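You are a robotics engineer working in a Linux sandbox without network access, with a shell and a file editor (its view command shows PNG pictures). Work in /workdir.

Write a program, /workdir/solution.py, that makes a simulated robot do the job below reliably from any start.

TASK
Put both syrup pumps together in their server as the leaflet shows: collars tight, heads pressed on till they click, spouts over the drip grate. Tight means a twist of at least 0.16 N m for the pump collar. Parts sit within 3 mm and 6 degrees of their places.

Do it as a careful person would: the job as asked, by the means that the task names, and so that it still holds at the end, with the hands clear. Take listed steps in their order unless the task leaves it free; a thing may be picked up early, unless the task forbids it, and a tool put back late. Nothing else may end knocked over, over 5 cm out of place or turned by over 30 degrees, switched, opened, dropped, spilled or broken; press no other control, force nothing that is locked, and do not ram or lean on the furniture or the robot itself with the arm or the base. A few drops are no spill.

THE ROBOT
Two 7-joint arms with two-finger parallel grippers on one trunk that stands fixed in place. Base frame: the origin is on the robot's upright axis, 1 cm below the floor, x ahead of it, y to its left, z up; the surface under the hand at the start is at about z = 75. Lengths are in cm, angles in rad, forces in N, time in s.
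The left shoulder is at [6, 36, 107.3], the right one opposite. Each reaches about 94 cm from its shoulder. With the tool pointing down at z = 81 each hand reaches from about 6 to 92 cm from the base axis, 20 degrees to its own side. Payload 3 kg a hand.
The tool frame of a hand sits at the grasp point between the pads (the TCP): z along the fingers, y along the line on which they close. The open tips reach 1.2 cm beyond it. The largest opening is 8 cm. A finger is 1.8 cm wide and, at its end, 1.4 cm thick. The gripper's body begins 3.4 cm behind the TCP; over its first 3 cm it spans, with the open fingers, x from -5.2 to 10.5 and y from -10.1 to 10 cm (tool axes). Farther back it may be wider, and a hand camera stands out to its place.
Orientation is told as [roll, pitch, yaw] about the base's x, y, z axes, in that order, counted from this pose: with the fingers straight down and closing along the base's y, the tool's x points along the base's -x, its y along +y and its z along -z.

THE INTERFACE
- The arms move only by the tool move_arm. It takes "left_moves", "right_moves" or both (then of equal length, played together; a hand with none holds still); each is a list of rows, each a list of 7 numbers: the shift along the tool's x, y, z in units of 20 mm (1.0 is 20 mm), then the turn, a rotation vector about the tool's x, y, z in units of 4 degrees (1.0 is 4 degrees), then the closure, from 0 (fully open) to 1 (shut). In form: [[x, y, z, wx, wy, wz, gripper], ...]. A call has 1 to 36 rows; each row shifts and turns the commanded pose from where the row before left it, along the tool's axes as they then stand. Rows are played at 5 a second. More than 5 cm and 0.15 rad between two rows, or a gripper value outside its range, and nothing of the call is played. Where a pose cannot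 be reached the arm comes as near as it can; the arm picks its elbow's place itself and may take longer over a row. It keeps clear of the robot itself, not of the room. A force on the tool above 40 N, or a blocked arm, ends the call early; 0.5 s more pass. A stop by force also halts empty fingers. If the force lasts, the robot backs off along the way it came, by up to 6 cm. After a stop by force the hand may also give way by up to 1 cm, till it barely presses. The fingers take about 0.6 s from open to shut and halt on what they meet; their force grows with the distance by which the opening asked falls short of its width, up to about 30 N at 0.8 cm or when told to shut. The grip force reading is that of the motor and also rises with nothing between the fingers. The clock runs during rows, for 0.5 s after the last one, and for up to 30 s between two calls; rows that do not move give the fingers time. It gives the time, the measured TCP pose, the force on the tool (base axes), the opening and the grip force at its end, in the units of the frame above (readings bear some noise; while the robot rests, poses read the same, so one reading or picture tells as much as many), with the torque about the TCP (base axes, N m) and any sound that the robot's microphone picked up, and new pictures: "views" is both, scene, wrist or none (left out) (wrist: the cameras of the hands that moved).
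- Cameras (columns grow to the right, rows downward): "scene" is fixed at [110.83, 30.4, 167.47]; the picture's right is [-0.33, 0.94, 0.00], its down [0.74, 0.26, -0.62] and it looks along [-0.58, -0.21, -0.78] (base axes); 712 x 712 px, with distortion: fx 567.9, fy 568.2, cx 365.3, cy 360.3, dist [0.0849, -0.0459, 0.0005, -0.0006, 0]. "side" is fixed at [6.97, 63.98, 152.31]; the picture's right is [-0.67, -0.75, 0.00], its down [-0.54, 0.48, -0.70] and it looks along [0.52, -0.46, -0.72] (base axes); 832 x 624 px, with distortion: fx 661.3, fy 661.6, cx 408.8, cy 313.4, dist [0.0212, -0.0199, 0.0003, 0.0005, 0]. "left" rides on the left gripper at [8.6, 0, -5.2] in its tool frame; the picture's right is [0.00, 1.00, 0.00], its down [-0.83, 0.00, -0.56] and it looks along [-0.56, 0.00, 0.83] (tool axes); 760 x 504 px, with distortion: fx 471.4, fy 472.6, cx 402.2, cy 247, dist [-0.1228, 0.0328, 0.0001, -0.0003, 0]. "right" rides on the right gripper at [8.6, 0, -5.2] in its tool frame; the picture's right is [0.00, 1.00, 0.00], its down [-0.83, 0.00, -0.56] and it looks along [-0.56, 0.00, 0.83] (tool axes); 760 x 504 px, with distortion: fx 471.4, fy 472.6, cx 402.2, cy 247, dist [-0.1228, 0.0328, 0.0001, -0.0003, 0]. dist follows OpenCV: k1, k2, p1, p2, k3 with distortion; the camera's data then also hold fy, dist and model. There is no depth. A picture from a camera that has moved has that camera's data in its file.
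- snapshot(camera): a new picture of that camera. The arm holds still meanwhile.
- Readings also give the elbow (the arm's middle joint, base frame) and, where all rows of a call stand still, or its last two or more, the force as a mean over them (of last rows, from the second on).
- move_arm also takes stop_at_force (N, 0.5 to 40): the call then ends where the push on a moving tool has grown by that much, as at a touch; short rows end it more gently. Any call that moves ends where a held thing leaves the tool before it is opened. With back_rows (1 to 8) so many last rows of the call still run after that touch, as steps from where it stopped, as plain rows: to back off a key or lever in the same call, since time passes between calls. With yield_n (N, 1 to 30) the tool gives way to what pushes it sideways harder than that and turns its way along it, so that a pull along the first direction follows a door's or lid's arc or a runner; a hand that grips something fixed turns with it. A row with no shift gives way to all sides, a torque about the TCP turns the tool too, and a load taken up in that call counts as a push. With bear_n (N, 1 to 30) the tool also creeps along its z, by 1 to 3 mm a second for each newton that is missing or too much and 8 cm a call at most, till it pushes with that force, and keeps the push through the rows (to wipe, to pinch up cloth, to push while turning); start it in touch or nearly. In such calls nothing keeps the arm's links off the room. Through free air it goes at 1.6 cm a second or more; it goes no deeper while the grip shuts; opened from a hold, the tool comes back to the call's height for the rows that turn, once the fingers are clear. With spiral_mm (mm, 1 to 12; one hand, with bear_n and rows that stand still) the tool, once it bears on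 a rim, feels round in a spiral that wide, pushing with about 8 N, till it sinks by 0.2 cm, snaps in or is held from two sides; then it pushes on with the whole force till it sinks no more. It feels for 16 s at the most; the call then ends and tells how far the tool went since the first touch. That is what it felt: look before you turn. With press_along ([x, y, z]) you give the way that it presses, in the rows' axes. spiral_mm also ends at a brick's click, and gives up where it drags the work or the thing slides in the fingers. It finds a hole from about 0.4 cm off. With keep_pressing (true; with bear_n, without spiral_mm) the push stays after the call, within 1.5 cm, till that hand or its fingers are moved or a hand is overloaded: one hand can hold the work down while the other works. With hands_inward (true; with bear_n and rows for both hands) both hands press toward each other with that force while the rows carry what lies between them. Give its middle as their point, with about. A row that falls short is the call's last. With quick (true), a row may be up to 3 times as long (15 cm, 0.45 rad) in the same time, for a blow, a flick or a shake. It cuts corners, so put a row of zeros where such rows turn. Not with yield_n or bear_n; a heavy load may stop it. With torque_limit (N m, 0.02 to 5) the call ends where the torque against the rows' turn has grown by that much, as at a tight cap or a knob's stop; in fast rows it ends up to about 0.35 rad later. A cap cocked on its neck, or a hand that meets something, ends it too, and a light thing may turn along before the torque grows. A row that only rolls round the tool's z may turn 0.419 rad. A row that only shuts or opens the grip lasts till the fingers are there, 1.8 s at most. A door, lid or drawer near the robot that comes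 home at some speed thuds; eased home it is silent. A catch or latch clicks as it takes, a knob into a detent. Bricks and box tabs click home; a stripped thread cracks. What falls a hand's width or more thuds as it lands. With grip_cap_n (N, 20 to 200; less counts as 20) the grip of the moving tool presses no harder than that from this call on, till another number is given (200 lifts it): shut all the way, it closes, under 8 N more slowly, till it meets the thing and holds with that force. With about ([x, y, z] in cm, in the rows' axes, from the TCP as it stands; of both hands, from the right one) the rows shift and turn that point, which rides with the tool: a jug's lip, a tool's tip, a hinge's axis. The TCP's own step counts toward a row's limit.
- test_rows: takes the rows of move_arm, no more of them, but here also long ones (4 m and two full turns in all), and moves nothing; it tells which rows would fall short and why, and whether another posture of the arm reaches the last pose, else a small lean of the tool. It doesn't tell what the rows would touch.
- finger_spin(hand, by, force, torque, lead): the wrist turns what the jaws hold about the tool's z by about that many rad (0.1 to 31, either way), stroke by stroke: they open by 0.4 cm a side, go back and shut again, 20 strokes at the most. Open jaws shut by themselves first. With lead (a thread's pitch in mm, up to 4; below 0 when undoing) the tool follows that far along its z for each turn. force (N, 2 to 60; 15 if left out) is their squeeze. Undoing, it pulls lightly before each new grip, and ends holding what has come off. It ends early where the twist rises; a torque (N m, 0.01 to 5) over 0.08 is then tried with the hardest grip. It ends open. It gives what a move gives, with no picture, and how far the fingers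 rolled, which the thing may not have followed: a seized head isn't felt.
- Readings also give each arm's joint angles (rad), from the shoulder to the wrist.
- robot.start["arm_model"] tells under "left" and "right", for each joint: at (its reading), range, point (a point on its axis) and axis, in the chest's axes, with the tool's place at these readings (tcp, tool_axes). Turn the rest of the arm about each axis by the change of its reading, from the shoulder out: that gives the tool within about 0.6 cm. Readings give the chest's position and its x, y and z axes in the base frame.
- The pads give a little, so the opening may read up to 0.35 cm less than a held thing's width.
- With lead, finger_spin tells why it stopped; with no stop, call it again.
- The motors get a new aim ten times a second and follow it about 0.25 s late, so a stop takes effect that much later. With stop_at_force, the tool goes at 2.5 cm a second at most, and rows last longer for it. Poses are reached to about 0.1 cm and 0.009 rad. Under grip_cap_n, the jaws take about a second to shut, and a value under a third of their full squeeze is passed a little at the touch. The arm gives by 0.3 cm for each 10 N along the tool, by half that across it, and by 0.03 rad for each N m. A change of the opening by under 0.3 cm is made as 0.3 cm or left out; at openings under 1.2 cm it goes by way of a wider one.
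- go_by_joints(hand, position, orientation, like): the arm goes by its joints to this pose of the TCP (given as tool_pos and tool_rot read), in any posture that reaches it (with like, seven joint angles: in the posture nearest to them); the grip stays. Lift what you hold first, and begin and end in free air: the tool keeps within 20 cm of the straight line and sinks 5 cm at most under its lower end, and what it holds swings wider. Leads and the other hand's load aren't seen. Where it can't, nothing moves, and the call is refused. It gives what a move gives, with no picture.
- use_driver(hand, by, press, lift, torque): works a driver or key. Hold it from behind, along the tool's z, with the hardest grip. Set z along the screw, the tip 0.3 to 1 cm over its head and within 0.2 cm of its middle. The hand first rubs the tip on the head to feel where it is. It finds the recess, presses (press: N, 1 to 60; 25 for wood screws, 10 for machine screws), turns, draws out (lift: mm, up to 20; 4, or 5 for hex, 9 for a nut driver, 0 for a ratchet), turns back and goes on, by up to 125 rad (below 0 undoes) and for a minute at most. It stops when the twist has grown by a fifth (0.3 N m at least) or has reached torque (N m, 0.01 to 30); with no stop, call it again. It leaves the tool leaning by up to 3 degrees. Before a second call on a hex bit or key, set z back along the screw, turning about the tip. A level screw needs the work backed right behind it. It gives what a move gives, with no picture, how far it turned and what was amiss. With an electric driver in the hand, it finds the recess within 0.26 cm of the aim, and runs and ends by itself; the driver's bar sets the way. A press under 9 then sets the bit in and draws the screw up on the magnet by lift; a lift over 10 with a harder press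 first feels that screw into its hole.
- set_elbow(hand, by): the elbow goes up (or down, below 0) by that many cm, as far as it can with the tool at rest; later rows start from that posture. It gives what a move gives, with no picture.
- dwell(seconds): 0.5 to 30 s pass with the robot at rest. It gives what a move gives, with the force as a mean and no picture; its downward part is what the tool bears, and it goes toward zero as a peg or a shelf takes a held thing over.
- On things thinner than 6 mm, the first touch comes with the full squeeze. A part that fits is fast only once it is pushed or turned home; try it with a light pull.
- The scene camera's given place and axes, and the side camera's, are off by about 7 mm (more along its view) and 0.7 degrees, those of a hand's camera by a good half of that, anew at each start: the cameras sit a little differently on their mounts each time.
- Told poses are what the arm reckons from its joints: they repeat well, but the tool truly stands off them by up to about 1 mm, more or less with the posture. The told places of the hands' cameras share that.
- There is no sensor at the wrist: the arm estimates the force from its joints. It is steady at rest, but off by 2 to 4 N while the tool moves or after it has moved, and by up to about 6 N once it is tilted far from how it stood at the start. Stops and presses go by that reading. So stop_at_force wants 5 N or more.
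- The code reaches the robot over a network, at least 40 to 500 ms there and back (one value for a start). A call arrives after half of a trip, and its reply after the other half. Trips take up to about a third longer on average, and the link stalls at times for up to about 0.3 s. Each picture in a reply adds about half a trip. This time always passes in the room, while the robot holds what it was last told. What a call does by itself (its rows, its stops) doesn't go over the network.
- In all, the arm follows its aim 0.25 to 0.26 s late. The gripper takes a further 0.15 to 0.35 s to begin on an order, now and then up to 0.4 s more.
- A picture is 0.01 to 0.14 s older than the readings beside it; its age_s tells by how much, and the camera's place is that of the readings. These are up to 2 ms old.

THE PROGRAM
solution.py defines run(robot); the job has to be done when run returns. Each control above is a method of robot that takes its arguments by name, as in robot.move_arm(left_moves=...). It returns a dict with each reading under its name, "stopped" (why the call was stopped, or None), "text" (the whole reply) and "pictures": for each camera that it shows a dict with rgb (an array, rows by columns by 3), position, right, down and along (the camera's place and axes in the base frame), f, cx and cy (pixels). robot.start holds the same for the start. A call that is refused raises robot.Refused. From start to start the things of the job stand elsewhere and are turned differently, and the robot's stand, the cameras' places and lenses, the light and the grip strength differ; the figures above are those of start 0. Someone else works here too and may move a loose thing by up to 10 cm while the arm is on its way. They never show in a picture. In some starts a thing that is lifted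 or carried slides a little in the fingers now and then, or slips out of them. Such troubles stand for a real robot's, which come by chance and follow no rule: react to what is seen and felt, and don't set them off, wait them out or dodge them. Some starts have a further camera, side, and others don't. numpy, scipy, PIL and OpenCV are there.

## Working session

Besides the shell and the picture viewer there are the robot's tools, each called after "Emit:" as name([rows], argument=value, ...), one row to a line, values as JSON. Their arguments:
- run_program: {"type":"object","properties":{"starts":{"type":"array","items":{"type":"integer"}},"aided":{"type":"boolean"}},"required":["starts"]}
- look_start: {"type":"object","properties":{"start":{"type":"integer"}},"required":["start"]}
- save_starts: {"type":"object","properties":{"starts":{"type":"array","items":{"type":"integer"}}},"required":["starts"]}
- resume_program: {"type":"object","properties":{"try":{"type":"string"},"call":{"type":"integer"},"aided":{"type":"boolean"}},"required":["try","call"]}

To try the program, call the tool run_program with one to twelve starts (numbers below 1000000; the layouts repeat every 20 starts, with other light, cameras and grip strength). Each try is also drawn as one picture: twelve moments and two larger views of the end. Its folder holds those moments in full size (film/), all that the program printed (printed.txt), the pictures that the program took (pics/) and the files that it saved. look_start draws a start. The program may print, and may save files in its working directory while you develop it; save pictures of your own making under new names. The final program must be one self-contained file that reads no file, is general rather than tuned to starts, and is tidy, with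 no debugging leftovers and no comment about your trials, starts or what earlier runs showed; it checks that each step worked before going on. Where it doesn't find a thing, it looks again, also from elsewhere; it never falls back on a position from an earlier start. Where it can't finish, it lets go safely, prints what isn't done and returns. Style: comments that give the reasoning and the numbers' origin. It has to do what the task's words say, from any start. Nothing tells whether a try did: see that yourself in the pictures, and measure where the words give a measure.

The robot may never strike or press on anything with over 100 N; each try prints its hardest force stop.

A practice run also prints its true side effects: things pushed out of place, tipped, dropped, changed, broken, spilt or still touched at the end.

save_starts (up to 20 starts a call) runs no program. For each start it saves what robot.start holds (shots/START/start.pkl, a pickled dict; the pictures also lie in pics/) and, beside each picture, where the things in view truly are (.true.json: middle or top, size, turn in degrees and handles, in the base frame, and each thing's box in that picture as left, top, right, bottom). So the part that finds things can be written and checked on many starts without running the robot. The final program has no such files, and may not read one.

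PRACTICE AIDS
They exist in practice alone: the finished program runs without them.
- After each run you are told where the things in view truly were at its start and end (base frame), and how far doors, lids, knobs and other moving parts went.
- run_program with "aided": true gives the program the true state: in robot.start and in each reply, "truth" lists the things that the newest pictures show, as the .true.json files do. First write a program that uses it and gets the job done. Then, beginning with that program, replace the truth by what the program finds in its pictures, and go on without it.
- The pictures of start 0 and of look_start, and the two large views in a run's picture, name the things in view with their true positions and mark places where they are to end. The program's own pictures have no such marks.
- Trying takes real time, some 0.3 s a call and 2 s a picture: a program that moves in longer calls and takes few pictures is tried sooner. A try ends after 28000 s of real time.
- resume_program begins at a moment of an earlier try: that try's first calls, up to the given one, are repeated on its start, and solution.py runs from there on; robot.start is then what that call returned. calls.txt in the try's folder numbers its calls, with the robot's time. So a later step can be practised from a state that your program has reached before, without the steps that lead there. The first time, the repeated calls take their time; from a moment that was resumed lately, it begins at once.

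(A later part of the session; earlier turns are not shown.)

```bash
cd /workdir && cat src/c_vision.py src/d_space.py
```

```text
# ------------------------------------------------------------------ pictures

# A pixel is described by four logarithmic figures, each less that of the table in the same
# camera, so that exposure and colour cast drop out: light, warmth (red over blue), redness
# (red over green, beyond what goes with the warmth) and fine detail. Anything grey is 0.24
# cooler than the brown table. The ranges hold nine tenths of each material's pixels.
ANY = (-9, 9)
GREY, PLAIN = (-0.31, -0.16), (-0.04, 0.04)
LOOKS = {
    TABLE: ((-0.8, 0.2), (-0.05, 0.14), PLAIN, ANY),
    WHITE: ((0.0, 9), (-0.3, -0.09), PLAIN, ANY),
    BLACK: ((-9, -0.05), GREY, PLAIN, ANY),
    STEEL: ((0.1, 9), GREY, PLAIN, ANY),
    MIRROR: ((-0.8, 0.7), (-0.5, 0.12), PLAIN, ANY),
    HOLE: ((-9, 0.0), (-0.35, -0.1), PLAIN, ANY),
    SHADE: ((-9, 0.15), (-0.3, -0.1), PLAIN, ANY),
    RED: (ANY, (0.25, 9), (0.2, 9), ANY),
    LABEL: (ANY, (0.0, 9), (0.1, 9), ANY),
    BLUE: (ANY, (-0.8, -0.53), (-0.08, 0.04), ANY),
    PEG: ((-9, 0.1), (-0.9, -0.53), (-0.08, 0.04), (0.03, 9)),
    COIL: (ANY, (-0.42, -0.12), PLAIN, (0.06, 9)),
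    SHINE: ((0.1, 9), (-0.48, -0.12), PLAIN, (0.04, 9)),
    PAPER: ((0.15, 9), (-0.25, -0.12), PLAIN, ANY),
    FOOD: (ANY, ANY, (-9, -0.12), ANY),
    ANYTHING: (ANY, ANY, ANY, ANY),
    ROBOT: (ANY, ANY, ANY, ANY),
}
LOOK_LOW, LOOK_HIGH = np.array([LOOKS[key] for key in sorted(LOOKS)], np.float32).transpose(2, 0, 1)
LOOK_SPREAD = np.array([0.17, 0.045, 0.05, 0.02], np.float32)


def looks_like(colours, material):
    """From 1 inside the material's ranges to 0 far outside them."""
    excess = np.maximum(LOOK_LOW[material] - colours, colours - LOOK_HIGH[material])
    excess = np.maximum(excess, 0) / LOOK_SPREAD
    return np.exp(-0.5 * np.einsum("...i,...i", excess, excess))


def sample(image, pixels):
    return cv2.remap(image, pixels.astype(np.float32), None, cv2.INTER_LINEAR,
                     borderMode=cv2.BORDER_REPLICATE)


class Camera:
    """A hand's camera: its lens, how it truly sits on its mount, and how it sees the table."""

    def __init__(self, picture, tool):
        self.focal = np.array([picture["f"], picture.get("fy", picture["f"])])
        self.centre = np.array([picture["cx"], picture["cy"]])
        self.distortion = np.array(picture.get("dist", np.zeros(5)), float)
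        self.size = np.array(picture["rgb"].shape[1::-1])
        self.mount = inverse(tool) @ told_pose(picture)
        self.error = np.eye(4)
        self.table_colour = np.zeros(4, np.float32)

    def bend(self, x, y):
        k1, k2, p1, p2, k3 = self.distortion
        square = x * x + y * y
        gain = 1 + square * (k1 + square * (k2 + square * k3))
        return np.stack([x * gain + 2 * p1 * x * y + p2 * (square + 2 * x * x),
                         y * gain + 2 * p2 * x * y + p1 * (square + 2 * y * y)], -1)

    def pixels(self, points):
        depth = np.maximum(points[..., 2], 0.5)
        return self.bend(points[..., 0] / depth, points[..., 1] / depth) * self.focal + self.centre

    def rays(self, pixels):
        bent = flat = (pixels - self.centre) / self.focal
        for _ in range(6):
            flat = flat + bent - self.bend(*flat.T)
        return unit(np.c_[flat, np.ones(len(flat))])

    @cached_property
    def grid(self):
        """Every second pixel, as a picture, and their rays."""
        pixels = lattice(*[np.arange(0, n, Search.STRIDE) for n in self.size]).swapaxes(0, 1)
        return pixels, self.rays(pixels.reshape(-1, 2))


def told_pose(picture):
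    axes = np.transpose([picture["right"], picture["down"], picture["along"]])
    return shift(*picture["position"]) @ turn(rotation_vector(axes))


class View:
    """One picture with the pose of the camera, and of the fingers and their load in it."""

    def __init__(self, picture, camera, gap, load=None):
        self.rgb, self.camera, self.told = picture["rgb"], camera, told_pose(picture)
        self.tool = self.told @ inverse(camera.mount)
        self.in_hand = [Thing("fingers", self.tool, fingers(gap, 0.2))]
        if load:
            self.in_hand.append(Thing(load.kind, self.tool @ load.pose))
        self.figures = {}

    @property
    def pose(self):
        return self.told @ self.camera.error

    @property
    def eye(self):
        return self.pose[:3, 3]

    def pixels(self, points):
        return self.camera.pixels(apply(inverse(self.pose), points))

    def rays(self, pixels):
        return self.camera.rays(pixels) @ self.pose[:3, :3].T

    def shows(self, pixels, border=2):
        return ((pixels > border) & (pixels < self.camera.size - 1 - border)).all(-1)

    def may_show(self, thing):
        x, y, z = apply(inverse(self.pose), thing.middle)[0]
        # The picture spans about 45 degrees to either side and 32 degrees up and down.
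        return max(abs(x) - z, abs(y) - 0.62 * z) < 1.2 * thing.radius

    def colours(self, pixels, blur=1):
        """The four figures of LOOKS at these pixels."""
        if blur not in self.figures:
            def smooth(image, sigma):
                return cv2.GaussianBlur(image, None, sigma * blur)

            rgb = self.rgb.astype(np.float32) + 8  # keeps the grain of black pixels small
            red, green, blue = cv2.split(np.log(smooth(rgb, 1.2)))
            light = np.log(smooth(rgb.mean(-1), 0.7))
            detail = smooth(abs(light - smooth(light, 2.0)), 2.0)
            self.figures[blur] = cv2.merge(
                [light, red - blue, red - green - 0.55 * (red - blue), detail])
        return sample(self.figures[blur], pixels) - self.camera.table_colour


class Outline:
    """The edges that a thing should show in one view, and the steps in the picture near them."""

    def __init__(self, thing, view, world, reach):
        self.thing, self.view = thing, view
        pixel_size = norm(thing.middle - view.eye) / view.camera.focal[0]
        step = max(4 * pixel_size, thing.radius / 30)
        # A spring's coils and a ball's highlights only merge into an outline at 1 mm a pixel.
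        self.blur = max(1, round(0.1 / pixel_size)) if thing.kind in FAINT else 1
        points, ahead = [], []
        for solid in thing.solids:
            frame = thing.pose @ solid.frame
            local, directions = solid.edges(apply(inverse(frame), view.eye)[0], step)
            points.append(apply(frame, local))
            ahead.append(apply(frame, local + 0.01 * directions))
        points, ahead = np.vstack(points), np.vstack(ahead)
        shown = view.shows(view.pixels(points), 6)
        points, pixels = points[shown], view.pixels(points[shown])
        normals = unit(view.pixels(ahead[shown]) - pixels)[:, ::-1] * (1, -1)
        rays = np.vstack([unit(points - view.eye), view.rays(pixels - 0.4 * normals),
                          view.rays(pixels + 0.4 * normals)])
        depth, material, _ = (found.reshape(3, -1)
                              for found in cast([*world, *view.in_hand], view.eye, rays))
        real = ((depth[0] > norm(points - view.eye) - 0.1) & (material[1] != material[2])
                & (material != ROBOT).all(0))
        self.points, self.pixels, self.normals = points[real], pixels[real], normals[real]
        self.sides = material[1:, real]
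        if real.any():
            # Pixels across the edge for each cm that its point moves along x, y and z.
            moved = view.pixels(self.points[:, None] + 0.01 * np.eye(3)) - self.pixels[:, None]
            self.rates = np.einsum("nij,nj->ni", moved, self.normals) / 0.01 / self.blur
            self.scale = norm(self.rates)
            self.find_steps(int(reach * self.scale.max()) + 6)

    def find_steps(self, length):
        """Weighs each step across the edge by its height and by the colours on its two sides."""
        offsets = np.arange(-length, length + 1)
        across = self.blur * offsets[:, None] * self.normals[:, None]
        colours = self.view.colours(self.pixels[:, None] + across, self.blur)
        light = np.exp(colours[..., 0])
        # In units of what the table's own mottling gives from one pixel to the next.
        slope = np.hypot(np.gradient(light, axis=1) / light.mean(1, keepdims=True) / 0.008,
                         norm(np.gradient(colours[..., 1:3], axis=1)) / 0.006)
        before, peak, after = slope[:, 2:-4], slope[:, 3:-3], slope[:, 4:-2]
        fits = (looks_like(colours[:, :-6], self.sides[0][:, None])
                * looks_like(colours[:, 6:], self.sides[1][:, None]))
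        self.weights = (((peak > before) & (peak >= after)) * peak ** 2 / (peak ** 2 + 16)
                        * (0.1 + 0.9 * fits))
        self.offsets = offsets[3:-3] + np.clip(
            (after - before) / (2 * abs(2 * peak - before - after) + 1e-6), -0.5, 0.5)

    def match(self, moved, window):
        """Where each edge point is drawn to, how firmly, and the width of its window in pixels."""
        width = np.maximum(window * self.scale, 1.0)
        pull = self.weights * np.exp(-0.5 * ((self.offsets - moved[:, None]) / width[:, None]) ** 2)
        share = pull ** 2 + 1e-12
        return (share * self.offsets).sum(1) / share.sum(1), pull.max(1), width

    def rates_about(self, centre, axes):
        """The edges' movement for shifts along, and turns about, these axes through the centre."""
        return np.c_[self.rates @ axes, np.cross(self.points - centre, self.rates) @ axes]


# How far a pose may be off before the fit, as shifts along and turns about x, y and z.
ON_THE_TABLE = (0.5, 0.5, 0, 0, 0, 0.1)
SIDEWAYS = (0.1, 0.1, 0, 0, 0, 0)
UP_AND_DOWN = (0, 0, 0.5, 0, 0, 0)
ON_THE_MOUNT = (0.4, 0.4, 0.4, 0.007, 0.007, 0.007)


class Scene:
    """What is known of the table and of the things on it."""

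    def __init__(self):
        self.table = 74.2  # a first guess from the robot's description; calibrate() measures it
        self.doubt = 0.4  # how far the cameras may be off, until then
        self.corner = None  # the frame at the table's near left corner
        self.things = []

    def all(self, *kinds):
        return [thing for thing in self.things if thing.kind in kinds]

    @property
    def server(self):
        return self.all("server")[0]

    def with_contents(self, thing):
        return [thing] + [part for part in self.things if part.fitted and thing.kind == "server"]

    def without(self, *things):
        return [thing for thing in self.things if thing not in things]

    def ground(self, points):
        """The height of table or drying board under the points."""
        height = np.full(points.shape[:-1], self.table)
        for board in self.all("board"):
            plate = board.solids[0].half
            local = (points[..., :2] - board.position[:2]) @ board.pose[:2, :2]
            height = height + 2 * plate[2] * (abs(local) < plate[:2]).all(-1)
        return height

    def inside_border(self, points):
        """How far the points lie inside the table's edge."""
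        ahead, left = np.moveaxis((points[..., :2] - self.corner[:2, 3]) @ self.corner[:2, :2], -1, 0)
        return np.minimum(np.minimum(ahead, TABLE_DEPTH - ahead), -left)

    def find_table(self, views):
        """Takes the table's colour from the middle of the work area, and its edge from that."""
        # Farther out than this the leaflet hides much of the table.
        cells = lattice(np.arange(5.0, 72), np.arange(-60.0, 85), [self.table])[:, :, 0]
        middle = (abs(cells[..., :2] - (55, 0)) < (18, 50)).all(-1)
        pixels = {view: view.pixels(cells) for view in views}
        for camera in {view.camera for view in views}:
            camera.table_colour += np.median(np.vstack(
                [view.colours(pixels[view])[view.shows(pixels[view]) & middle]
                 for view in views if view.camera is camera]), 0)
        seen = sum(view.shows(pixels[view]) for view in views)
        brown = sum(view.shows(pixels[view]) * looks_like(view.colours(pixels[view]), TABLE)
                    for view in views)
        # Far to the right the floor is lit so warmly that it can pass for the table.
        evidence = ((brown - 0.55 * seen) / (seen + 0.5) * (cells[..., 1] > -30)).ravel()
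        cells, best = cells.reshape(-1, 3), -np.inf
        steps = np.arange(-120.0, 120)
        for yaw in np.arange(-0.4, 0.4, 0.01):
            ahead, left = (cells[:, :2] @ turn(Z * yaw)[:2, :2]).T
            inside = np.histogram2d(-ahead, left, steps, weights=evidence)[0].cumsum(0).cumsum(1)
            if inside.max() > best:
                best, (i, j) = inside.max(), np.unravel_index(inside.argmax(), inside.shape)
                self.corner = turn(Z * yaw) @ shift(-steps[i + 1], steps[j + 1])
        self.things = [Thing(kind, raised(self.corner, self.table)) for kind in SURROUNDINGS]

    def calibrate(self, views):
        """Fits the cameras' mounts and the table's height to the large things in the views."""
        self.find_table(views)
        search = Search(self, views)
        for kind in ("board", "server", "leaflet", "grate", "barrel"):
            search.find(kind, COUNTS[kind])
        self.doubt = 0.04
        for reach in (1.5, 0.5):
            self.fit(self.all(*SHARP_EDGED), views, reach, calibrate=True)
        self.things = self.all(*SURROUNDINGS)
        self.find_missing(views)
        self.fit(self.all(*SHARP_EDGED), views, 0.4, calibrate=True)

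    def missing(self):
        return [kind for kind, count in COUNTS.items() if len(self.all(kind)) < count]

    def find_missing(self, views):
        search = Search(self, views)
        for kind in self.missing():
            search.find(kind, COUNTS[kind] - len(self.all(kind)))

    def find_again(self, thing, views, *area):
        """Searches the views for a thing that has left its place; True if it is found."""
        group, back = self.with_contents(thing), inverse(thing.pose)
        solids = [solid.moved(back @ part.pose) for part in group for solid in part.solids]
        self.things = self.without(*group)
        found = Search(self, views, *area).find(thing.kind, 1, solids)
        self.things = self.without(*found) + group
        for whole, part in itertools.product(found, group):
            part.pose = whole.pose @ back @ part.pose
        return bool(found)

    def refine(self, thing, views, freedom=ON_THE_TABLE):
        """Fits a thing on the table, which takes its contents along; returns the support."""
        back = inverse(thing.pose)
        support = self.fit([thing], views, 0.8, freedom)
        for part in self.with_contents(thing)[1:]:
            part.pose = thing.pose @ back @ part.pose
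        return support

    def support(self, things, views):
        return self.fit(things, views, 0.3, np.zeros(6))

    def vanished(self, view):
        """The things in whose place the view shows the bare table or board."""
        pixels, rays = view.camera.grid
        things = [thing for thing in [*self.things, *view.in_hand] if view.may_show(thing)]
        depth, material, owner = cast(things, view.eye, rays @ view.pose[:3, :3].T)
        colours = view.colours(pixels).reshape(-1, 4)
        bare = (np.maximum(looks_like(colours, TABLE), looks_like(colours, BLUE))
                > looks_like(colours, material) + 0.5)
        area = (Search.STRIDE * depth / view.camera.focal[0]) ** 2
        gone = []
        for index, thing in enumerate(things):
            own = (owner == index) & (material != MIRROR)
            # Most of a small thing; of a large one, a strip of 20 square cm.
            if (thing in self.things and thing.kind not in ("leaflet", *SURROUNDINGS, *SOFT)
                    and area[own & bare].sum() > min(0.6 * area[own].sum() + 0.25, 20)):
                gone.append(thing)
        return gone

    def fit(self, things, views, reach, freedom=ON_THE_TABLE, axes=np.eye(3), calibrate=False):
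        """Moves the things, from up to `reach` off, until their edges lie on the pictures' edges.

        With calibrate, the cameras' mounts and the table's height are fitted along with them.
        Returns the share of the expected edges that the pictures bear out.
        """
        world = self.without(*things) + things
        cameras = list({view.camera: None for view in views}) if calibrate else []
        block = {owner: slice(6 * k, 6 * k + 6) for k, owner in enumerate(things + cameras)}
        count = 6 * len(block) + 1
        for span in (reach, reach / 3):
            outlines = [Outline(thing, view, world, span) for thing in things for view in views
                        if view.may_show(thing)]
            rates = {line: np.zeros((len(line.points), count))
                     for line in outlines if len(line.points)}
            if not rates:
                return 0.0
            for line, rate in rates.items():
                view = line.view
                rate[:, block[line.thing]] = line.rates_about(line.thing.middle, axes) * freedom
                if calibrate:
                    rate[:, block[view.camera]] = (-line.rates_about(view.eye, view.pose[:3, :3])
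                                                   * ON_THE_MOUNT)
                    rate[:, -1] = line.rates[:, 2]
            change = np.zeros(count)
            for window in np.geomspace(span * 0.7, max(span / 8, self.doubt), 7):
                normal, drive = np.eye(count), np.zeros(count)
                for line, rate in rates.items():
                    target, firmness, width = line.match(rate @ change, window)
                    weighted = rate.T * firmness / width ** 2
                    normal += weighted @ rate
                    drive += weighted @ target
                change = np.linalg.solve(normal, drive)
            for thing in things:
                move, spin = (change[block[thing]] * freedom).reshape(2, 3) @ axes.T
                about = shift(*thing.middle)
                thing.pose = shift(*move) @ about @ turn(spin) @ inverse(about) @ thing.pose
            for camera in cameras:
                move, spin = (change[block[camera]] * ON_THE_MOUNT).reshape(2, 3)
                camera.error = camera.error @ shift(*move) @ turn(spin)
            self.table += change[-1]
            for thing in world:
                thing.pose = raised(thing.pose, change[-1])
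        support = np.concatenate([line.match(rate @ change, self.doubt + 0.04)[1]
                                  for line, rate in rates.items()])
        return support.sum() / (len(support) + 3)


class Search:
    """Looks for things in what the known things leave unexplained in a set of views."""

    STRIDE = 2

    def __init__(self, scene, views, centre=(64, -5), half=(46, 75)):
        self.scene, self.views, self.centre, self.half = scene, views, centre, half
        self.rays, self.colours, self.depth, self.material = {}, {}, {}, {}
        for view in views:
            pixels, rays = view.camera.grid
            self.rays[view] = rays @ view.pose[:3, :3].T
            self.colours[view] = view.colours(pixels)
            self.depth[view] = np.full(pixels.shape[:2], 999, np.float32)
            self.material[view] = np.full(pixels.shape[:2], TABLE)
            self.explain([*scene.things, *view.in_hand], view)

    def explain(self, things, view):
        depth, material, _ = (found.reshape(self.depth[view].shape) for found in cast(
            [thing for thing in things if view.may_show(thing)], view.eye, self.rays[view]))
        nearer = depth < self.depth[view]
        self.depth[view][nearer], self.material[view][nearer] = depth[nearer], material[nearer]

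    def gain(self, view, material):
        """For each pixel: how much better the material fits than what is known there, how much
        that counts, and the known depth. Only the table and the board are plain enough to
        count in full."""
        colours, known = self.colours[view], self.material[view]
        known = np.select([known == TABLE, np.isin(known, (BLUE, PEG))], [TABLE, BLUE], ANYTHING)
        weight = np.where(known == ANYTHING, 0.3, 1).astype(np.float32)
        return cv2.merge([(looks_like(colours, material) - looks_like(colours, known)) * weight,
                          weight, self.depth[view]])

    @staticmethod
    def template(thing):
        """Surface points, with their materials, as often as they show from above."""
        random = np.random.default_rng(0)
        aims = apply(thing.pose, random.uniform(*thing.bounds, (1500, 3)))
        rays = unit(np.c_[random.uniform(-0.6, 0.6, (1500, 2)), -np.ones(1500)])
        depth, material, _ = cast([thing], aims - 60 * rays, rays)
        hits = np.flatnonzero(np.isfinite(depth))[:160]
        return aims[hits] + (depth[hits, None] - 60) * rays[hits], material[hits]

    def evidence(self, points, material, gains):
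        """How much better the material explains what the views show at these points."""
        total, seen = 0.0, 0.7
        for view in self.views:
            if (view, material) not in gains:
                gains[view, material] = self.gain(view, material)
            pixels = view.pixels(points)
            gain, weight, depth = cv2.split(sample(gains[view, material], pixels / self.STRIDE))
            visible = view.shows(pixels) & (depth > norm(points - view.eye))
            total, seen = total + gain * visible, seen + weight * visible
        return total / seen

    def candidates(self, model, period, count):
        """The best places and turns for a thing that rests as the model does."""
        step = max(0.4, model.radius / 13)
        points, materials = self.template(model)
        margin = int(norm(points[:, :2]).max() / step) + 1
        counts = (np.array(self.half) / step).astype(int)
        cells = self.centre + step * lattice(*[np.arange(-n, n + 1) for n in counts + margin])
        ground, gains = self.scene.ground(cells), {}
        keys = list(zip(np.rint(points[:, 2] / (2.5 * step) - 0.01) * 2.5 * step, materials))
        layers = {key: self.evidence(np.dstack([cells, ground + key[0]]), key[1], gains)
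                  for key in set(keys)}
        poses = [turn(Z * yaw) for yaw in np.arange(0, period + 1e-6, 1.5 / margin)]
        scores = np.zeros((len(poses), *2 * counts + 1), np.float32)
        for score, pose in zip(scores, poses):
            corners = np.rint(apply(pose, points)[:, :2] / step).astype(int) + margin
            for (i, j), key in zip(corners, keys):
                score += layers[key][i:i + score.shape[0], j:j + score.shape[1]] / len(keys)
        # A thing stands out from its surroundings; a spot on something larger does not.
        around = (1, 4 * margin + 1, 4 * margin + 1)
        scores -= 1.5 * ndimage.uniform_filter(scores.clip(0), around, mode="constant")
        best_nearby = ndimage.maximum_filter(scores, 7, mode=("wrap", "nearest", "nearest"))
        peaks = np.argwhere((scores == best_nearby) & (scores > 0.03))
        for k, i, j in sorted(peaks, key=lambda peak: -scores[tuple(peak)])[:count]:
            cell = i + margin, j + margin
            pose = shift(*cells[cell], ground[cell]) @ poses[k] @ model.pose
            yield scores[k, i, j], Thing(model.kind, pose, model.solids)

    def find(self, kind, count=1, solids=None):
        """Adds up to `count` things of this kind to the scene, and returns them."""
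        rated, found = [], []
        for rest, period in RESTS[kind]:
            for score, thing in self.candidates(Thing(kind, rest, solids), period, count + 4):
                reach = 0.5 + thing.radius / 12 + 2 * self.scene.doubt
                rated.append((score, self.scene.fit([thing], self.views, reach), thing))
        for score, support, thing in sorted(rated, key=lambda entry: -entry[0] * entry[1]):
            apart = all(norm(thing.middle - other.middle) > 1.5
                        and norm(thing.position - other.position) > 1.5 for other in found)
            if len(found) < count and apart and is_convincing(kind, score, support):
                found.append(thing)
        self.scene.things += found
        for view in self.views:
            self.explain(found, view)
        return found


def is_convincing(kind, score, support):
    """True things score from 0.2 and show 0.3 to 0.8 of their edges; chance patterns reach either
    figure, but seldom both."""
    return score > 0.2 if kind in SOFT else support > 0.27 and score * support > 0.08


# ---------------------------------------------------------------- free space

class HeightMap:
    """The tops of the known things. What lies above it can also be reached from straight above."""

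    CELL = 0.2
    CORNER = np.array([-10.0, -100.0])
    CELLS = (700, 1000)

    def __init__(self, things, table, ceiling=None):
        self.table = table
        self.tops = np.full(self.CELLS, ceiling or -np.inf, np.float32)
        self.grown = {}
        for thing in things:
            outline = apply(thing.pose, lattice(*thing.bounds.T).reshape(-1, 3))
            (i0, j0), (i1, j1) = self.cell(outline.min(0)), self.cell(outline.max(0))
            cells = lattice(np.arange(i0, i1 + 1), np.arange(j0, j1 + 1)).reshape(-1, 2)
            sky = np.c_[self.CORNER + cells * self.CELL, np.full(len(cells), 200.0)]
            depth = cast([thing], sky, np.tile(-Z, (len(cells), 1)))[0]
            self.tops[tuple(cells.T)] = np.maximum(self.tops[tuple(cells.T)], 200 - depth)

    def cell(self, points):
        index = np.rint((points[..., :2] - self.CORNER) / self.CELL).astype(int)
        return tuple(np.clip(index[..., k], 0, self.CELLS[k] - 1) for k in (0, 1))

    def height(self, points, margin=0.0):
        """The highest top within `margin` of each point; -inf over the bare table."""
        if margin not in self.grown:
            size = 2 * round(margin / self.CELL) + 1
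            disc = cv2.getStructuringElement(cv2.MORPH_ELLIPSE, (size, size))
            self.grown[margin] = cv2.dilate(self.tops, disc)
        return self.grown[margin][self.cell(points)]

    def lift_needed(self, clouds, margin):
        """How far each cloud of points has to rise to keep `margin` from every thing."""
        return (self.height(clouds, margin) + margin - clouds[..., 2]).max(-1)

    def is_clear(self, clouds, margin):
        return self.lift_needed(clouds, margin).max() <= 0

    def clearance(self, clouds, over_table):
        """The room that each cloud has, in steps up to 2.4 cm; -1 where it meets something."""
        room = np.full(len(clouds), -1.0)
        alive = np.flatnonzero(clouds[..., 2].min(-1) > self.table + over_table)
        for margin in (0.0, 0.2, 0.4, 0.8, 1.4, 2.4):
            alive = alive[self.lift_needed(clouds[alive], margin) <= 0]
            room[alive] = margin
        return room
```

```bash
cd /workdir && cat src/e_arm.py src/f_bench.py
```

```text
# ---------------------------------------------------------------------- arms

class Chain:
    """An arm's joints, from the robot's own arm model."""

    def __init__(self, start, hand):
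        model = start["arm_model"][hand]
        chest = shift(*start["chest position"])
        chest[:3, :3] = np.transpose(start["chest axes"])
        self.at, self.range = np.array(model["at"]), np.array(model["range"])
        self.points = apply(chest, np.array(model["point"]))
        self.axes = unit(np.array(model["axis"]) @ chest[:3, :3].T)
        tool = shift(*model["tcp"])
        tool[:3, :3] = np.transpose(model["tool_axes"])
        self.tool = chest @ tool
        self.shoulder = self.points[0]
        # The two arms are mirror images: their joints count the other way round.
        self.sense = np.sign(self.axes[0, 2])
        self.barred = []  # postures that the robot would not take

    def forward(self, joints):
        """Tool poses, and each joint's point and axis, for a stack of postures."""
        frame = np.tile(np.eye(4), (len(joints), 1, 1))
        link, points, axes = frame.copy(), [], []
        for point, axis, angle in zip(self.points, self.axes, (joints - self.at).T):
            points.append(frame[:, :3, :3] @ point + frame[:, :3, 3])
            axes.append(frame[:, :3, :3] @ axis)
            link[:, :3, :3] = Rotation.from_rotvec(np.outer(angle, axis)).as_matrix()
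            link[:, :3, 3] = point - link[:, :3, :3] @ point
            frame = frame @ link
        return frame @ self.tool, np.stack(points, 1), np.stack(axes, 1)

    def polar(self, poses):
        """Radius and bearing from the shoulder, height, swing (2) and twist of each pose.

        The twist is counted on the branch that the last joint can take, so that a straight
        line in these figures never winds that joint through its stop.
        """
        offset = poses[:, :3, 3] - self.shoulder
        bearing = np.arctan2(offset[:, 1], offset[:, 0])
        along = poses[:, :3, 2]
        swing = unit(np.cross(-Z, along)) * np.arccos(np.clip(-along[:, 2:], -1, 1))
        heading = Rotation.from_rotvec(-swing).apply(-poses[:, :3, 0])
        centre = bearing - self.sense * self.range[6].mean()
        twist = centre + wrap(np.arctan2(heading[:, 1], heading[:, 0]) - centre)
        return np.c_[norm(offset[:, :2]), bearing, poses[:, 2, 3], swing[:, :2], twist]

    def from_polar(self, figures):
        radius, bearing, height, swing_x, swing_y, twist = figures.T
        poses = np.tile(np.eye(4), (len(figures), 1, 1))
        poses[:, :3, :3] = (Rotation.from_rotvec(np.c_[swing_x, swing_y, 0 * twist])
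                            * Rotation.from_rotvec(np.outer(twist, Z))).as_matrix()
        poses[:, :3, 3] = np.c_[self.shoulder[0] + radius * np.cos(bearing),
                                self.shoulder[1] + radius * np.sin(bearing), height]
        return poses @ FINGERS_DOWN

    def solve(self, poses):
        """Elbow-up postures for the poses, and the angle each keeps from its nearest limit."""
        goal = self.polar(poses)
        joints = np.tile([0, 0.1, 0, 2.0, 0, 1.04, 0], (len(poses), 1))
        joints[:, 0] = self.sense * goal[:, 1]
        joints[:, 6] = self.sense * (goal[:, 1] - goal[:, 5])
        begin = self.polar(self.forward(joints)[0])
        begin[:, 5] = goal[:, 5]
        for share in (0.2, 0.4, 0.6, 0.8, 1, 1, 1, 1):
            aim = self.from_polar(begin + share * (goal - begin))
            tool, points, axes = self.forward(joints)
            # Lengths are taken in units of 30 cm, so that they weigh like angles.
            error = np.c_[(aim - tool)[:, :3, 3] / 30, rotation_vector(aim @ inverse(tool))]
            rates = np.concatenate([np.cross(axes, tool[:, None, :3, 3] - points) / 30, axes], 2)
            rates[:, 2] = 0  # the upper arm's roll stays at zero: the elbow points up
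            normal = rates @ rates.transpose(0, 2, 1) + 1e-3 * np.eye(7)
            joints += np.linalg.solve(normal, rates @ error[..., None])[..., 0].clip(-0.6, 0.6)
        slack = np.minimum(joints - self.range[:, 0], self.range[:, 1] - joints).min(1)
        # The arm is straight at an elbow reading of 0.47, and the wrist at a reading of 0.
        slack = np.minimum(slack, np.minimum(joints[:, 3] - 0.55, joints[:, 5] - 0.05))
        # The robot keeps a hand 9 cm from the axis of its own shoulder and 14 cm from the other's.
        hand = apply(poses, hand_skin(6))[..., :2]
        near = [norm(hand - self.shoulder[:2] * (1, mirror)).min(1) < room
                for mirror, room in ((1, 9), (-1, 14))]
        near += [abs(joints - barred).max(1) < 0.3 for barred in self.barred]
        slack = np.where(np.any(near, 0), np.minimum(slack, 0), slack)
        return joints, np.where(norm(error) < 0.01, slack, -1.0)

    def forearm(self, joints):
        """Points on the underside of wrist joint and forearm, whose plate bulges to one side."""
        _, points, axes = self.forward(joints)
        wrist, back = points[:, 5], unit(points[:, 3] - points[:, 5])
        bulge = axes[:, 5] * self.sense * 7.0
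        centres = np.stack([wrist, wrist + bulge, wrist + back * 9, wrist + back * 9 + bulge,
                            wrist + back * 18], 1)
        shell = Ball(np.eye(4), (6.5,) * 3, WHITE).skin(3.3)
        return (centres[:, :, None] + shell[shell[:, 2] <= 0]).reshape(len(joints), -1, 3)


@cache
def hand_skin(step):
    return np.vstack([skin(HAND[:-1], step), skin(HAND[-1:], 2 * step)])


# The force reading is off by up to 4 N in motion, so a touch has to be firmer than that.
TOUCH = 7


class Arm:
    """One arm: its readings, the pose it was last told, its camera and what it holds."""

    def __init__(self, robot, hand, readings):
        self.robot, self.hand, self.readings = robot, hand, readings
        self.side = 1 if hand == "left" else -1
        self.chain = Chain(readings, hand)
        self.camera = Camera(self.picture(), self.pose)
        self.aim = self.pose
        self.opening = min(self.gap, 8.0)
        self.load = None  # the held part, with its pose in the tool's frame
        self.heard = ""

    def reading(self, name):
        return np.array(self.readings[f"{self.hand}_{name}"], float)

    @property
    def pose(self):
        spin = Rotation.from_euler("xyz", self.reading("tool_rot")).as_rotvec()
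        return shift(*self.reading("tool_pos")) @ turn(spin) @ FINGERS_DOWN

    @property
    def gap(self):
        return float(self.reading("finger_gap"))

    def twist_about(self, point):
        """The torque on the tool about the vertical through the point, in N m."""
        lever = (self.pose[:3, 3] - point) / 100
        return (self.reading("ft_torque") + np.cross(lever, self.reading("force")))[2]

    def picture(self):
        return self.robot.snapshot(camera=self.hand)["pictures"][self.hand]

    def view(self):
        # A picture is up to 0.14 s older than its pose, so the arm has to come to rest first.
        self.command(self.robot.dwell, self.aim, seconds=0.6)
        return View(self.picture(), self.camera, self.gap, self.load)

    def holds(self, kind):
        """The pads give, so the opening reads up to 0.35 cm less than the part's width."""
        return -0.45 < self.gap - PARTS[kind].width < 0.3

    def command(self, control, aim, **arguments):
        """Makes one call that should end at the aim; returns why it didn't, or None."""
        try:
            reply = control(**arguments)
        except self.robot.Refused as refusal:
            return f"the robot refused ({refusal})"
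        self.readings.update(reply)
        self.heard += str(reply.get("heard") or "")
        # Under its largest loads the arm gives by 1 cm and 0.03 rad.
        short = norm((aim - self.pose)[:3, 3]) > 1.2 or angle_between(aim, self.pose) > 0.04
        trouble = reply["stopped"] or ("the arm fell short" if short else None)
        self.aim = self.pose if trouble else aim
        if self.load and not self.holds(self.load.kind):
            raise Failed(f"the {self.load.kind} is no longer between the fingers")
        return trouble

    def play(self, poses, **options):
        """Runs through the poses; returns why the arm stopped early, or None."""
        for first in range(0, len(poses), 36):
            chunk = poses[first:first + 36]
            steps = inverse(np.array([self.aim, *chunk[:-1]])) @ np.array(chunk)
            rows = np.c_[steps[:, :3, 3] / 2, np.degrees(rotation_vector(steps)) / 4,
                         np.full(len(steps), 1 - self.opening / 8)]
            options[f"{self.hand}_moves"] = rows.tolist()
            if trouble := self.command(self.robot.move_arm, chunk[-1], **options):
                return trouble
        return None

    def move(self, goal, step=3.0):
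        """Goes straight to the goal through free air."""
        self.aim = self.pose
        if trouble := self.play(straight(self.aim, goal, step)):
            raise Failed(trouble)

    def feel(self, goal, step=0.2, force=TOUCH):
        """Goes toward the goal until it meets something; returns the way that is left.

        The stop acts 0.25 s late: at 0.2 cm a row that is 0.25 cm, or 8 N more. The force
        reading can jump by itself, so only a stop that comes again on the spot is a touch.
        """
        onward, left = unit((goal - self.aim)[:3, 3]), np.inf
        while True:
            stopped = self.play(straight(self.aim, goal, step), stop_at_force=force)
            before, left = left, (goal - self.pose)[:3, 3] @ onward
            if stopped:  # the robot's own aim then stays on the line, however the tool has given way
                self.aim = shift(*-onward * left) @ goal
            if not stopped or left < 0.2 or left > before - 0.3:
                return left

    def bear_down(self, force, **options):
        """Presses straight down for 5 s, then eases off."""
        down = (-self.aim[2, :3]).tolist()
        self.play([self.aim] * 25, bear_n=force, press_along=down, **options)
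        if self.reading("force")[2] > TOUCH:
            self.play([self.aim] * 5, bear_n=4, press_along=down)
        self.aim = self.pose

    def set_opening(self, opening, **options):
        self.opening = opening
        self.play([self.aim] * 2, **options)

    def let_go(self):
        self.load = None
        self.set_opening(min(self.gap + SPARE_OPENING, 8.0))

    def body(self, poses):
        """Coarse points on hand, fingers and load."""
        points = [hand_skin(1.8), skin(fingers(max(self.gap, self.opening)), 0.9)]
        if self.load:
            points.append(apply(self.load.pose, skin(self.load.solids, 1.8)))
        return apply(poses, np.vstack(points))

    def plan_swing(self, goal, space):
        """The lowest clear way by the joints from above here to above the goal:
        the lift at the start and the postures at both ends."""
        lifts = np.arange(0.0, 40, 2)
        ends = []
        for pose, least in ((self.aim, -0.1), (goal, 0)):
            poses = np.array([raised(pose, lift) for lift in lifts])
            joints, slack = self.chain.solve(poses)
            usable = (slack > least) & (space.lift_needed(self.body(poses), 2.4) <= 0)
            ends.append(list(zip(lifts[usable], joints[usable])))
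        for (lift, first), (_, last) in sorted(itertools.product(*ends),
                                               key=lambda pair: pair[0][0] + pair[1][0]):
            joints = np.linspace(first, last, 3 + int(abs(last - first).max() / 0.05))
            if (space.is_clear(self.body(self.chain.forward(joints)[0]), 2.0)
                    and space.is_clear(self.chain.forearm(joints), 0.4)):
                return lift, first, last
        raise Failed("the arm finds no clear way")

    def swing(self, first, last):
        """From one posture to the next. Near the other arm go_by_joints refuses ways that rows
        can still take; where they can't either, that posture is not planned again."""
        count = 2 + int(abs(last - first).max() / 0.03)
        poses = self.chain.forward(np.linspace(first, last, count))[0]
        angles = Rotation.from_matrix((poses[-1] @ FINGERS_DOWN)[:3, :3]).as_euler("xyz")
        if self.command(self.robot.go_by_joints, poses[-1], hand=self.hand, like=last.tolist(),
                        position=poses[-1, :3, 3].tolist(), orientation=angles.tolist()):
            nearest = norm((poses - self.aim).reshape(count, -1)).argmin()
            if trouble := self.play(straight(self.aim, poses[nearest], 3) + [*poses[nearest:]]):
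                self.chain.barred.append(last)
                raise Failed(trouble)

    def travel(self, goal, space):
        """Straight up, across and straight down. The way across goes by the joints, because
        over long rows the elbow drifts into postures that run into the joints' limits."""
        lift, first, last = self.plan_swing(goal, space)
        if lift:
            self.move(raised(self.aim, lift))
        # Steps of 1 rad at most keep the tool within the 20 cm that go_by_joints allows.
        postures = np.linspace(first, last, 2 + int(abs(last - first)[:4].max()))
        for pair in itertools.pairwise(postures):
            self.swing(*pair)
        if norm((goal - self.aim)[:3, 3]) > 0.5:
            self.move(goal)


# ------------------------------------------------------- getting about, looking

def looking(target, distance, yaw, lean, sight=Z):
    """The tool's pose that has the target this far from its camera, along this line of sight."""
    camera = tool_pose((0, 0, 0), yaw, lean) @ CAMERA
    return tool_pose(target - apply(camera, unit(sight) * distance)[0], yaw, lean)


def lean_of(poses):
    return np.arccos(np.clip(-poses[..., 2, 2], -1, 1))


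# Camera place, yaw and lean for the left hand; the right hand mirrors them. Together they
# show every spot within reach from at least three sides.
SURVEY = (((58, 60, 116), -1.57, 0), ((56, 38, 122), -1.57, 0.6), ((56, 10, 122), -1.57, 0.6),
          ((30, 8, 118), -1.2, 0.45), ((28, 32, 118), -0.25, 0.15), ((55, 26, 118), 0, 0),
          ((48, 2, 116), 1.3, 0))
YAWS = np.arange(24) * np.pi / 12
# The share of its edges that a thing has to show to count as seen; the bare table gives 0.1.
SEEN = 0.26


class Bench:
    """The robot at its table: moves one arm at a time and keeps the scene up to date."""

    def __init__(self, robot):
        readings = dict(robot.start)
        self.arms = [Arm(robot, hand, readings) for hand in ("left", "right")]
        self.scene = Scene()
        self.parked = set()
        self.doubted = set()  # things that were not seen where the scene has them
        self.cleared = set()  # and those that were then found just there

    def space(self, *ignored, ceiling=None):
        """The height map of all things but the ignored ones."""
        things = self.scene.without(*ignored, *self.scene.all("floor"))
        return HeightMap(things, self.scene.table, ceiling)

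    @property
    def ceiling(self):
        """The height that the hands travel over: that of the tallest part, since any of them
        may have been moved. Until the large things are found it is that of the leaflet."""
        if "leaflet" in self.scene.missing() or not self.scene.all("server"):
            return self.scene.table + 27
        return max(apply(thing.pose, thing.bounds)[:, 2].max()
                   for thing in self.scene.all("server", *PARTS))

    def park(self, arm):
        if arm not in self.parked:
            arm.travel(tool_pose((22, 72 * arm.side, 112), 0.4 * arm.side),
                       self.space(ceiling=self.ceiling))
            self.parked.add(arm)

    def travel(self, arm, goal):
        for other in self.arms:
            if other is not arm:
                self.park(other)
        self.parked.discard(arm)
        arm.travel(goal, self.space(ceiling=self.ceiling))

    def rate(self, arm, poses, opening, space, hanging=FINGER_TIP):
        """How much room joints, hand and fingers have in each pose, from 0 to 3; -inf where the
        hand, with something `hanging` that far below it, can't come down to it from above."""
        above = poses.copy()
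        above[:, 2, 3] = np.maximum(poses[:, 2, 3], self.ceiling + hanging + 5)
        joints, slack = arm.chain.solve(poses)
        for higher in (above, (poses + above) / 2):
            slack = np.minimum(slack, arm.chain.solve(higher)[1])
        scores, able = np.full(len(poses), -np.inf), slack > 0.06
        if able.any():
            hand = np.minimum(space.clearance(apply(poses[able], hand_skin(0.9)), 0.6),
                              space.clearance(arm.chain.forearm(joints[able]), 0.6))
            tips = space.clearance(apply(poses[able], skin(fingers(opening), 0.45)), 0.1)
            room = np.minimum([slack[able] / 0.4, hand / 1.4, tips / 0.8], 1).sum(0)
            scores[able] = np.where((hand >= 0.4) & (tips >= 0), room, -np.inf)
        return scores

    def look(self, arm):
        """Takes a picture and makes sure that nothing in it has left its place."""
        view = arm.view()
        self.doubt(*set(self.scene.vanished(view)) - self.cleared)
        return view

    def doubt(self, *things):
        if things:
            self.doubted |= {self.scene.server if thing.fitted else thing for thing in things}
            raise Failed(f"the {things[0].kind} is not seen where it was")

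    def face(self, arms, thing, distance, used_eyes=()):
        """Brings a camera to where it sees the thing freely and from a new side; returns the arm."""
        target = thing.middle
        # A held part hides the picture's middle, but not its upper left.
        sight = np.array([-0.55, -0.2, 1]) if any(arm.load for arm in arms) else Z
        poses = np.array([looking(target, distance + extra, yaw, lean, sight) for extra in (0, 8)
                          for lean in (0, 0.3, 0.6, -0.3) for yaw in YAWS])
        eyes = (poses @ CAMERA)[:, :3, 3]
        points = apply(thing.pose, Search.template(Thing(thing.kind, UPRIGHT))[0][:20])
        sights = (points - eyes[:, None]).reshape(-1, 3)
        depth = cast(self.scene.without(*self.scene.with_contents(thing)),
                     np.repeat(eyes, len(points), 0), unit(sights))[0]
        merit = (4 * (depth > norm(sights)).reshape(len(eyes), -1).mean(1)
                 - 0.5 * lean_of(poses) - 0.02 * norm(eyes - target))
        for eye in used_eyes:
            merit += 3 * np.minimum(norm(unit(eyes - target) - unit(eye - target)), 0.75)
        space, options = self.space(ceiling=self.ceiling), []
        for arm in arms:
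            joints, slack = arm.chain.solve(poses)
            usable = (slack > 0.1) & (space.lift_needed(arm.body(poses), 2.4) <= 0)
            usable &= space.lift_needed(arm.chain.forearm(joints), 2.4) <= 0
            if arm.load:  # should it slip, it is to land on the table
                usable &= self.scene.inside_border(poses[:, :3, 3]) > 3
            way = abs(joints - arm.reading("joint angles")).max(1)
            scores = merit + 3 * np.minimum(slack, 0.3) - 0.2 * way
            options += [(scores[k], arm, poses[k]) for k in np.flatnonzero(usable)]
        if not options:
            raise Failed(f"no camera can be brought to the {thing.kind}")
        _, arm, pose = max(options, key=lambda option: option[0])
        self.travel(arm, pose)
        return arm

    def look_around(self, arms, thing, distance, count):
        views = []
        for _ in range(count):
            arms = [self.face(arms, thing, distance, [view.eye for view in views])]
            views.append(arms[0].view())
        return views

    def survey(self, offset=0):
        """Pictures of the whole table, from places moved by the offset."""
        views = []
        for arm in self.arms:
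            for eye, yaw, lean in SURVEY:
                eye = (eye + offset * np.array([1, -1, -0.5])) * (1, arm.side, 1)
                self.travel(arm, looking(eye, 0, (yaw + offset / 20) * arm.side, lean))
                views.append(arm.view())
        return views

    def find_everything(self):
        views = self.survey()
        self.scene.calibrate(views)
        for offset in (4, -4):
            if set(self.scene.missing()) & {"server", *PARTS}:
                self.scene.find_missing(self.survey(offset))
        for kind in set(self.scene.missing()) & {"server", *PARTS}:
            raise Failed(f"a {kind} is nowhere to be seen")
```

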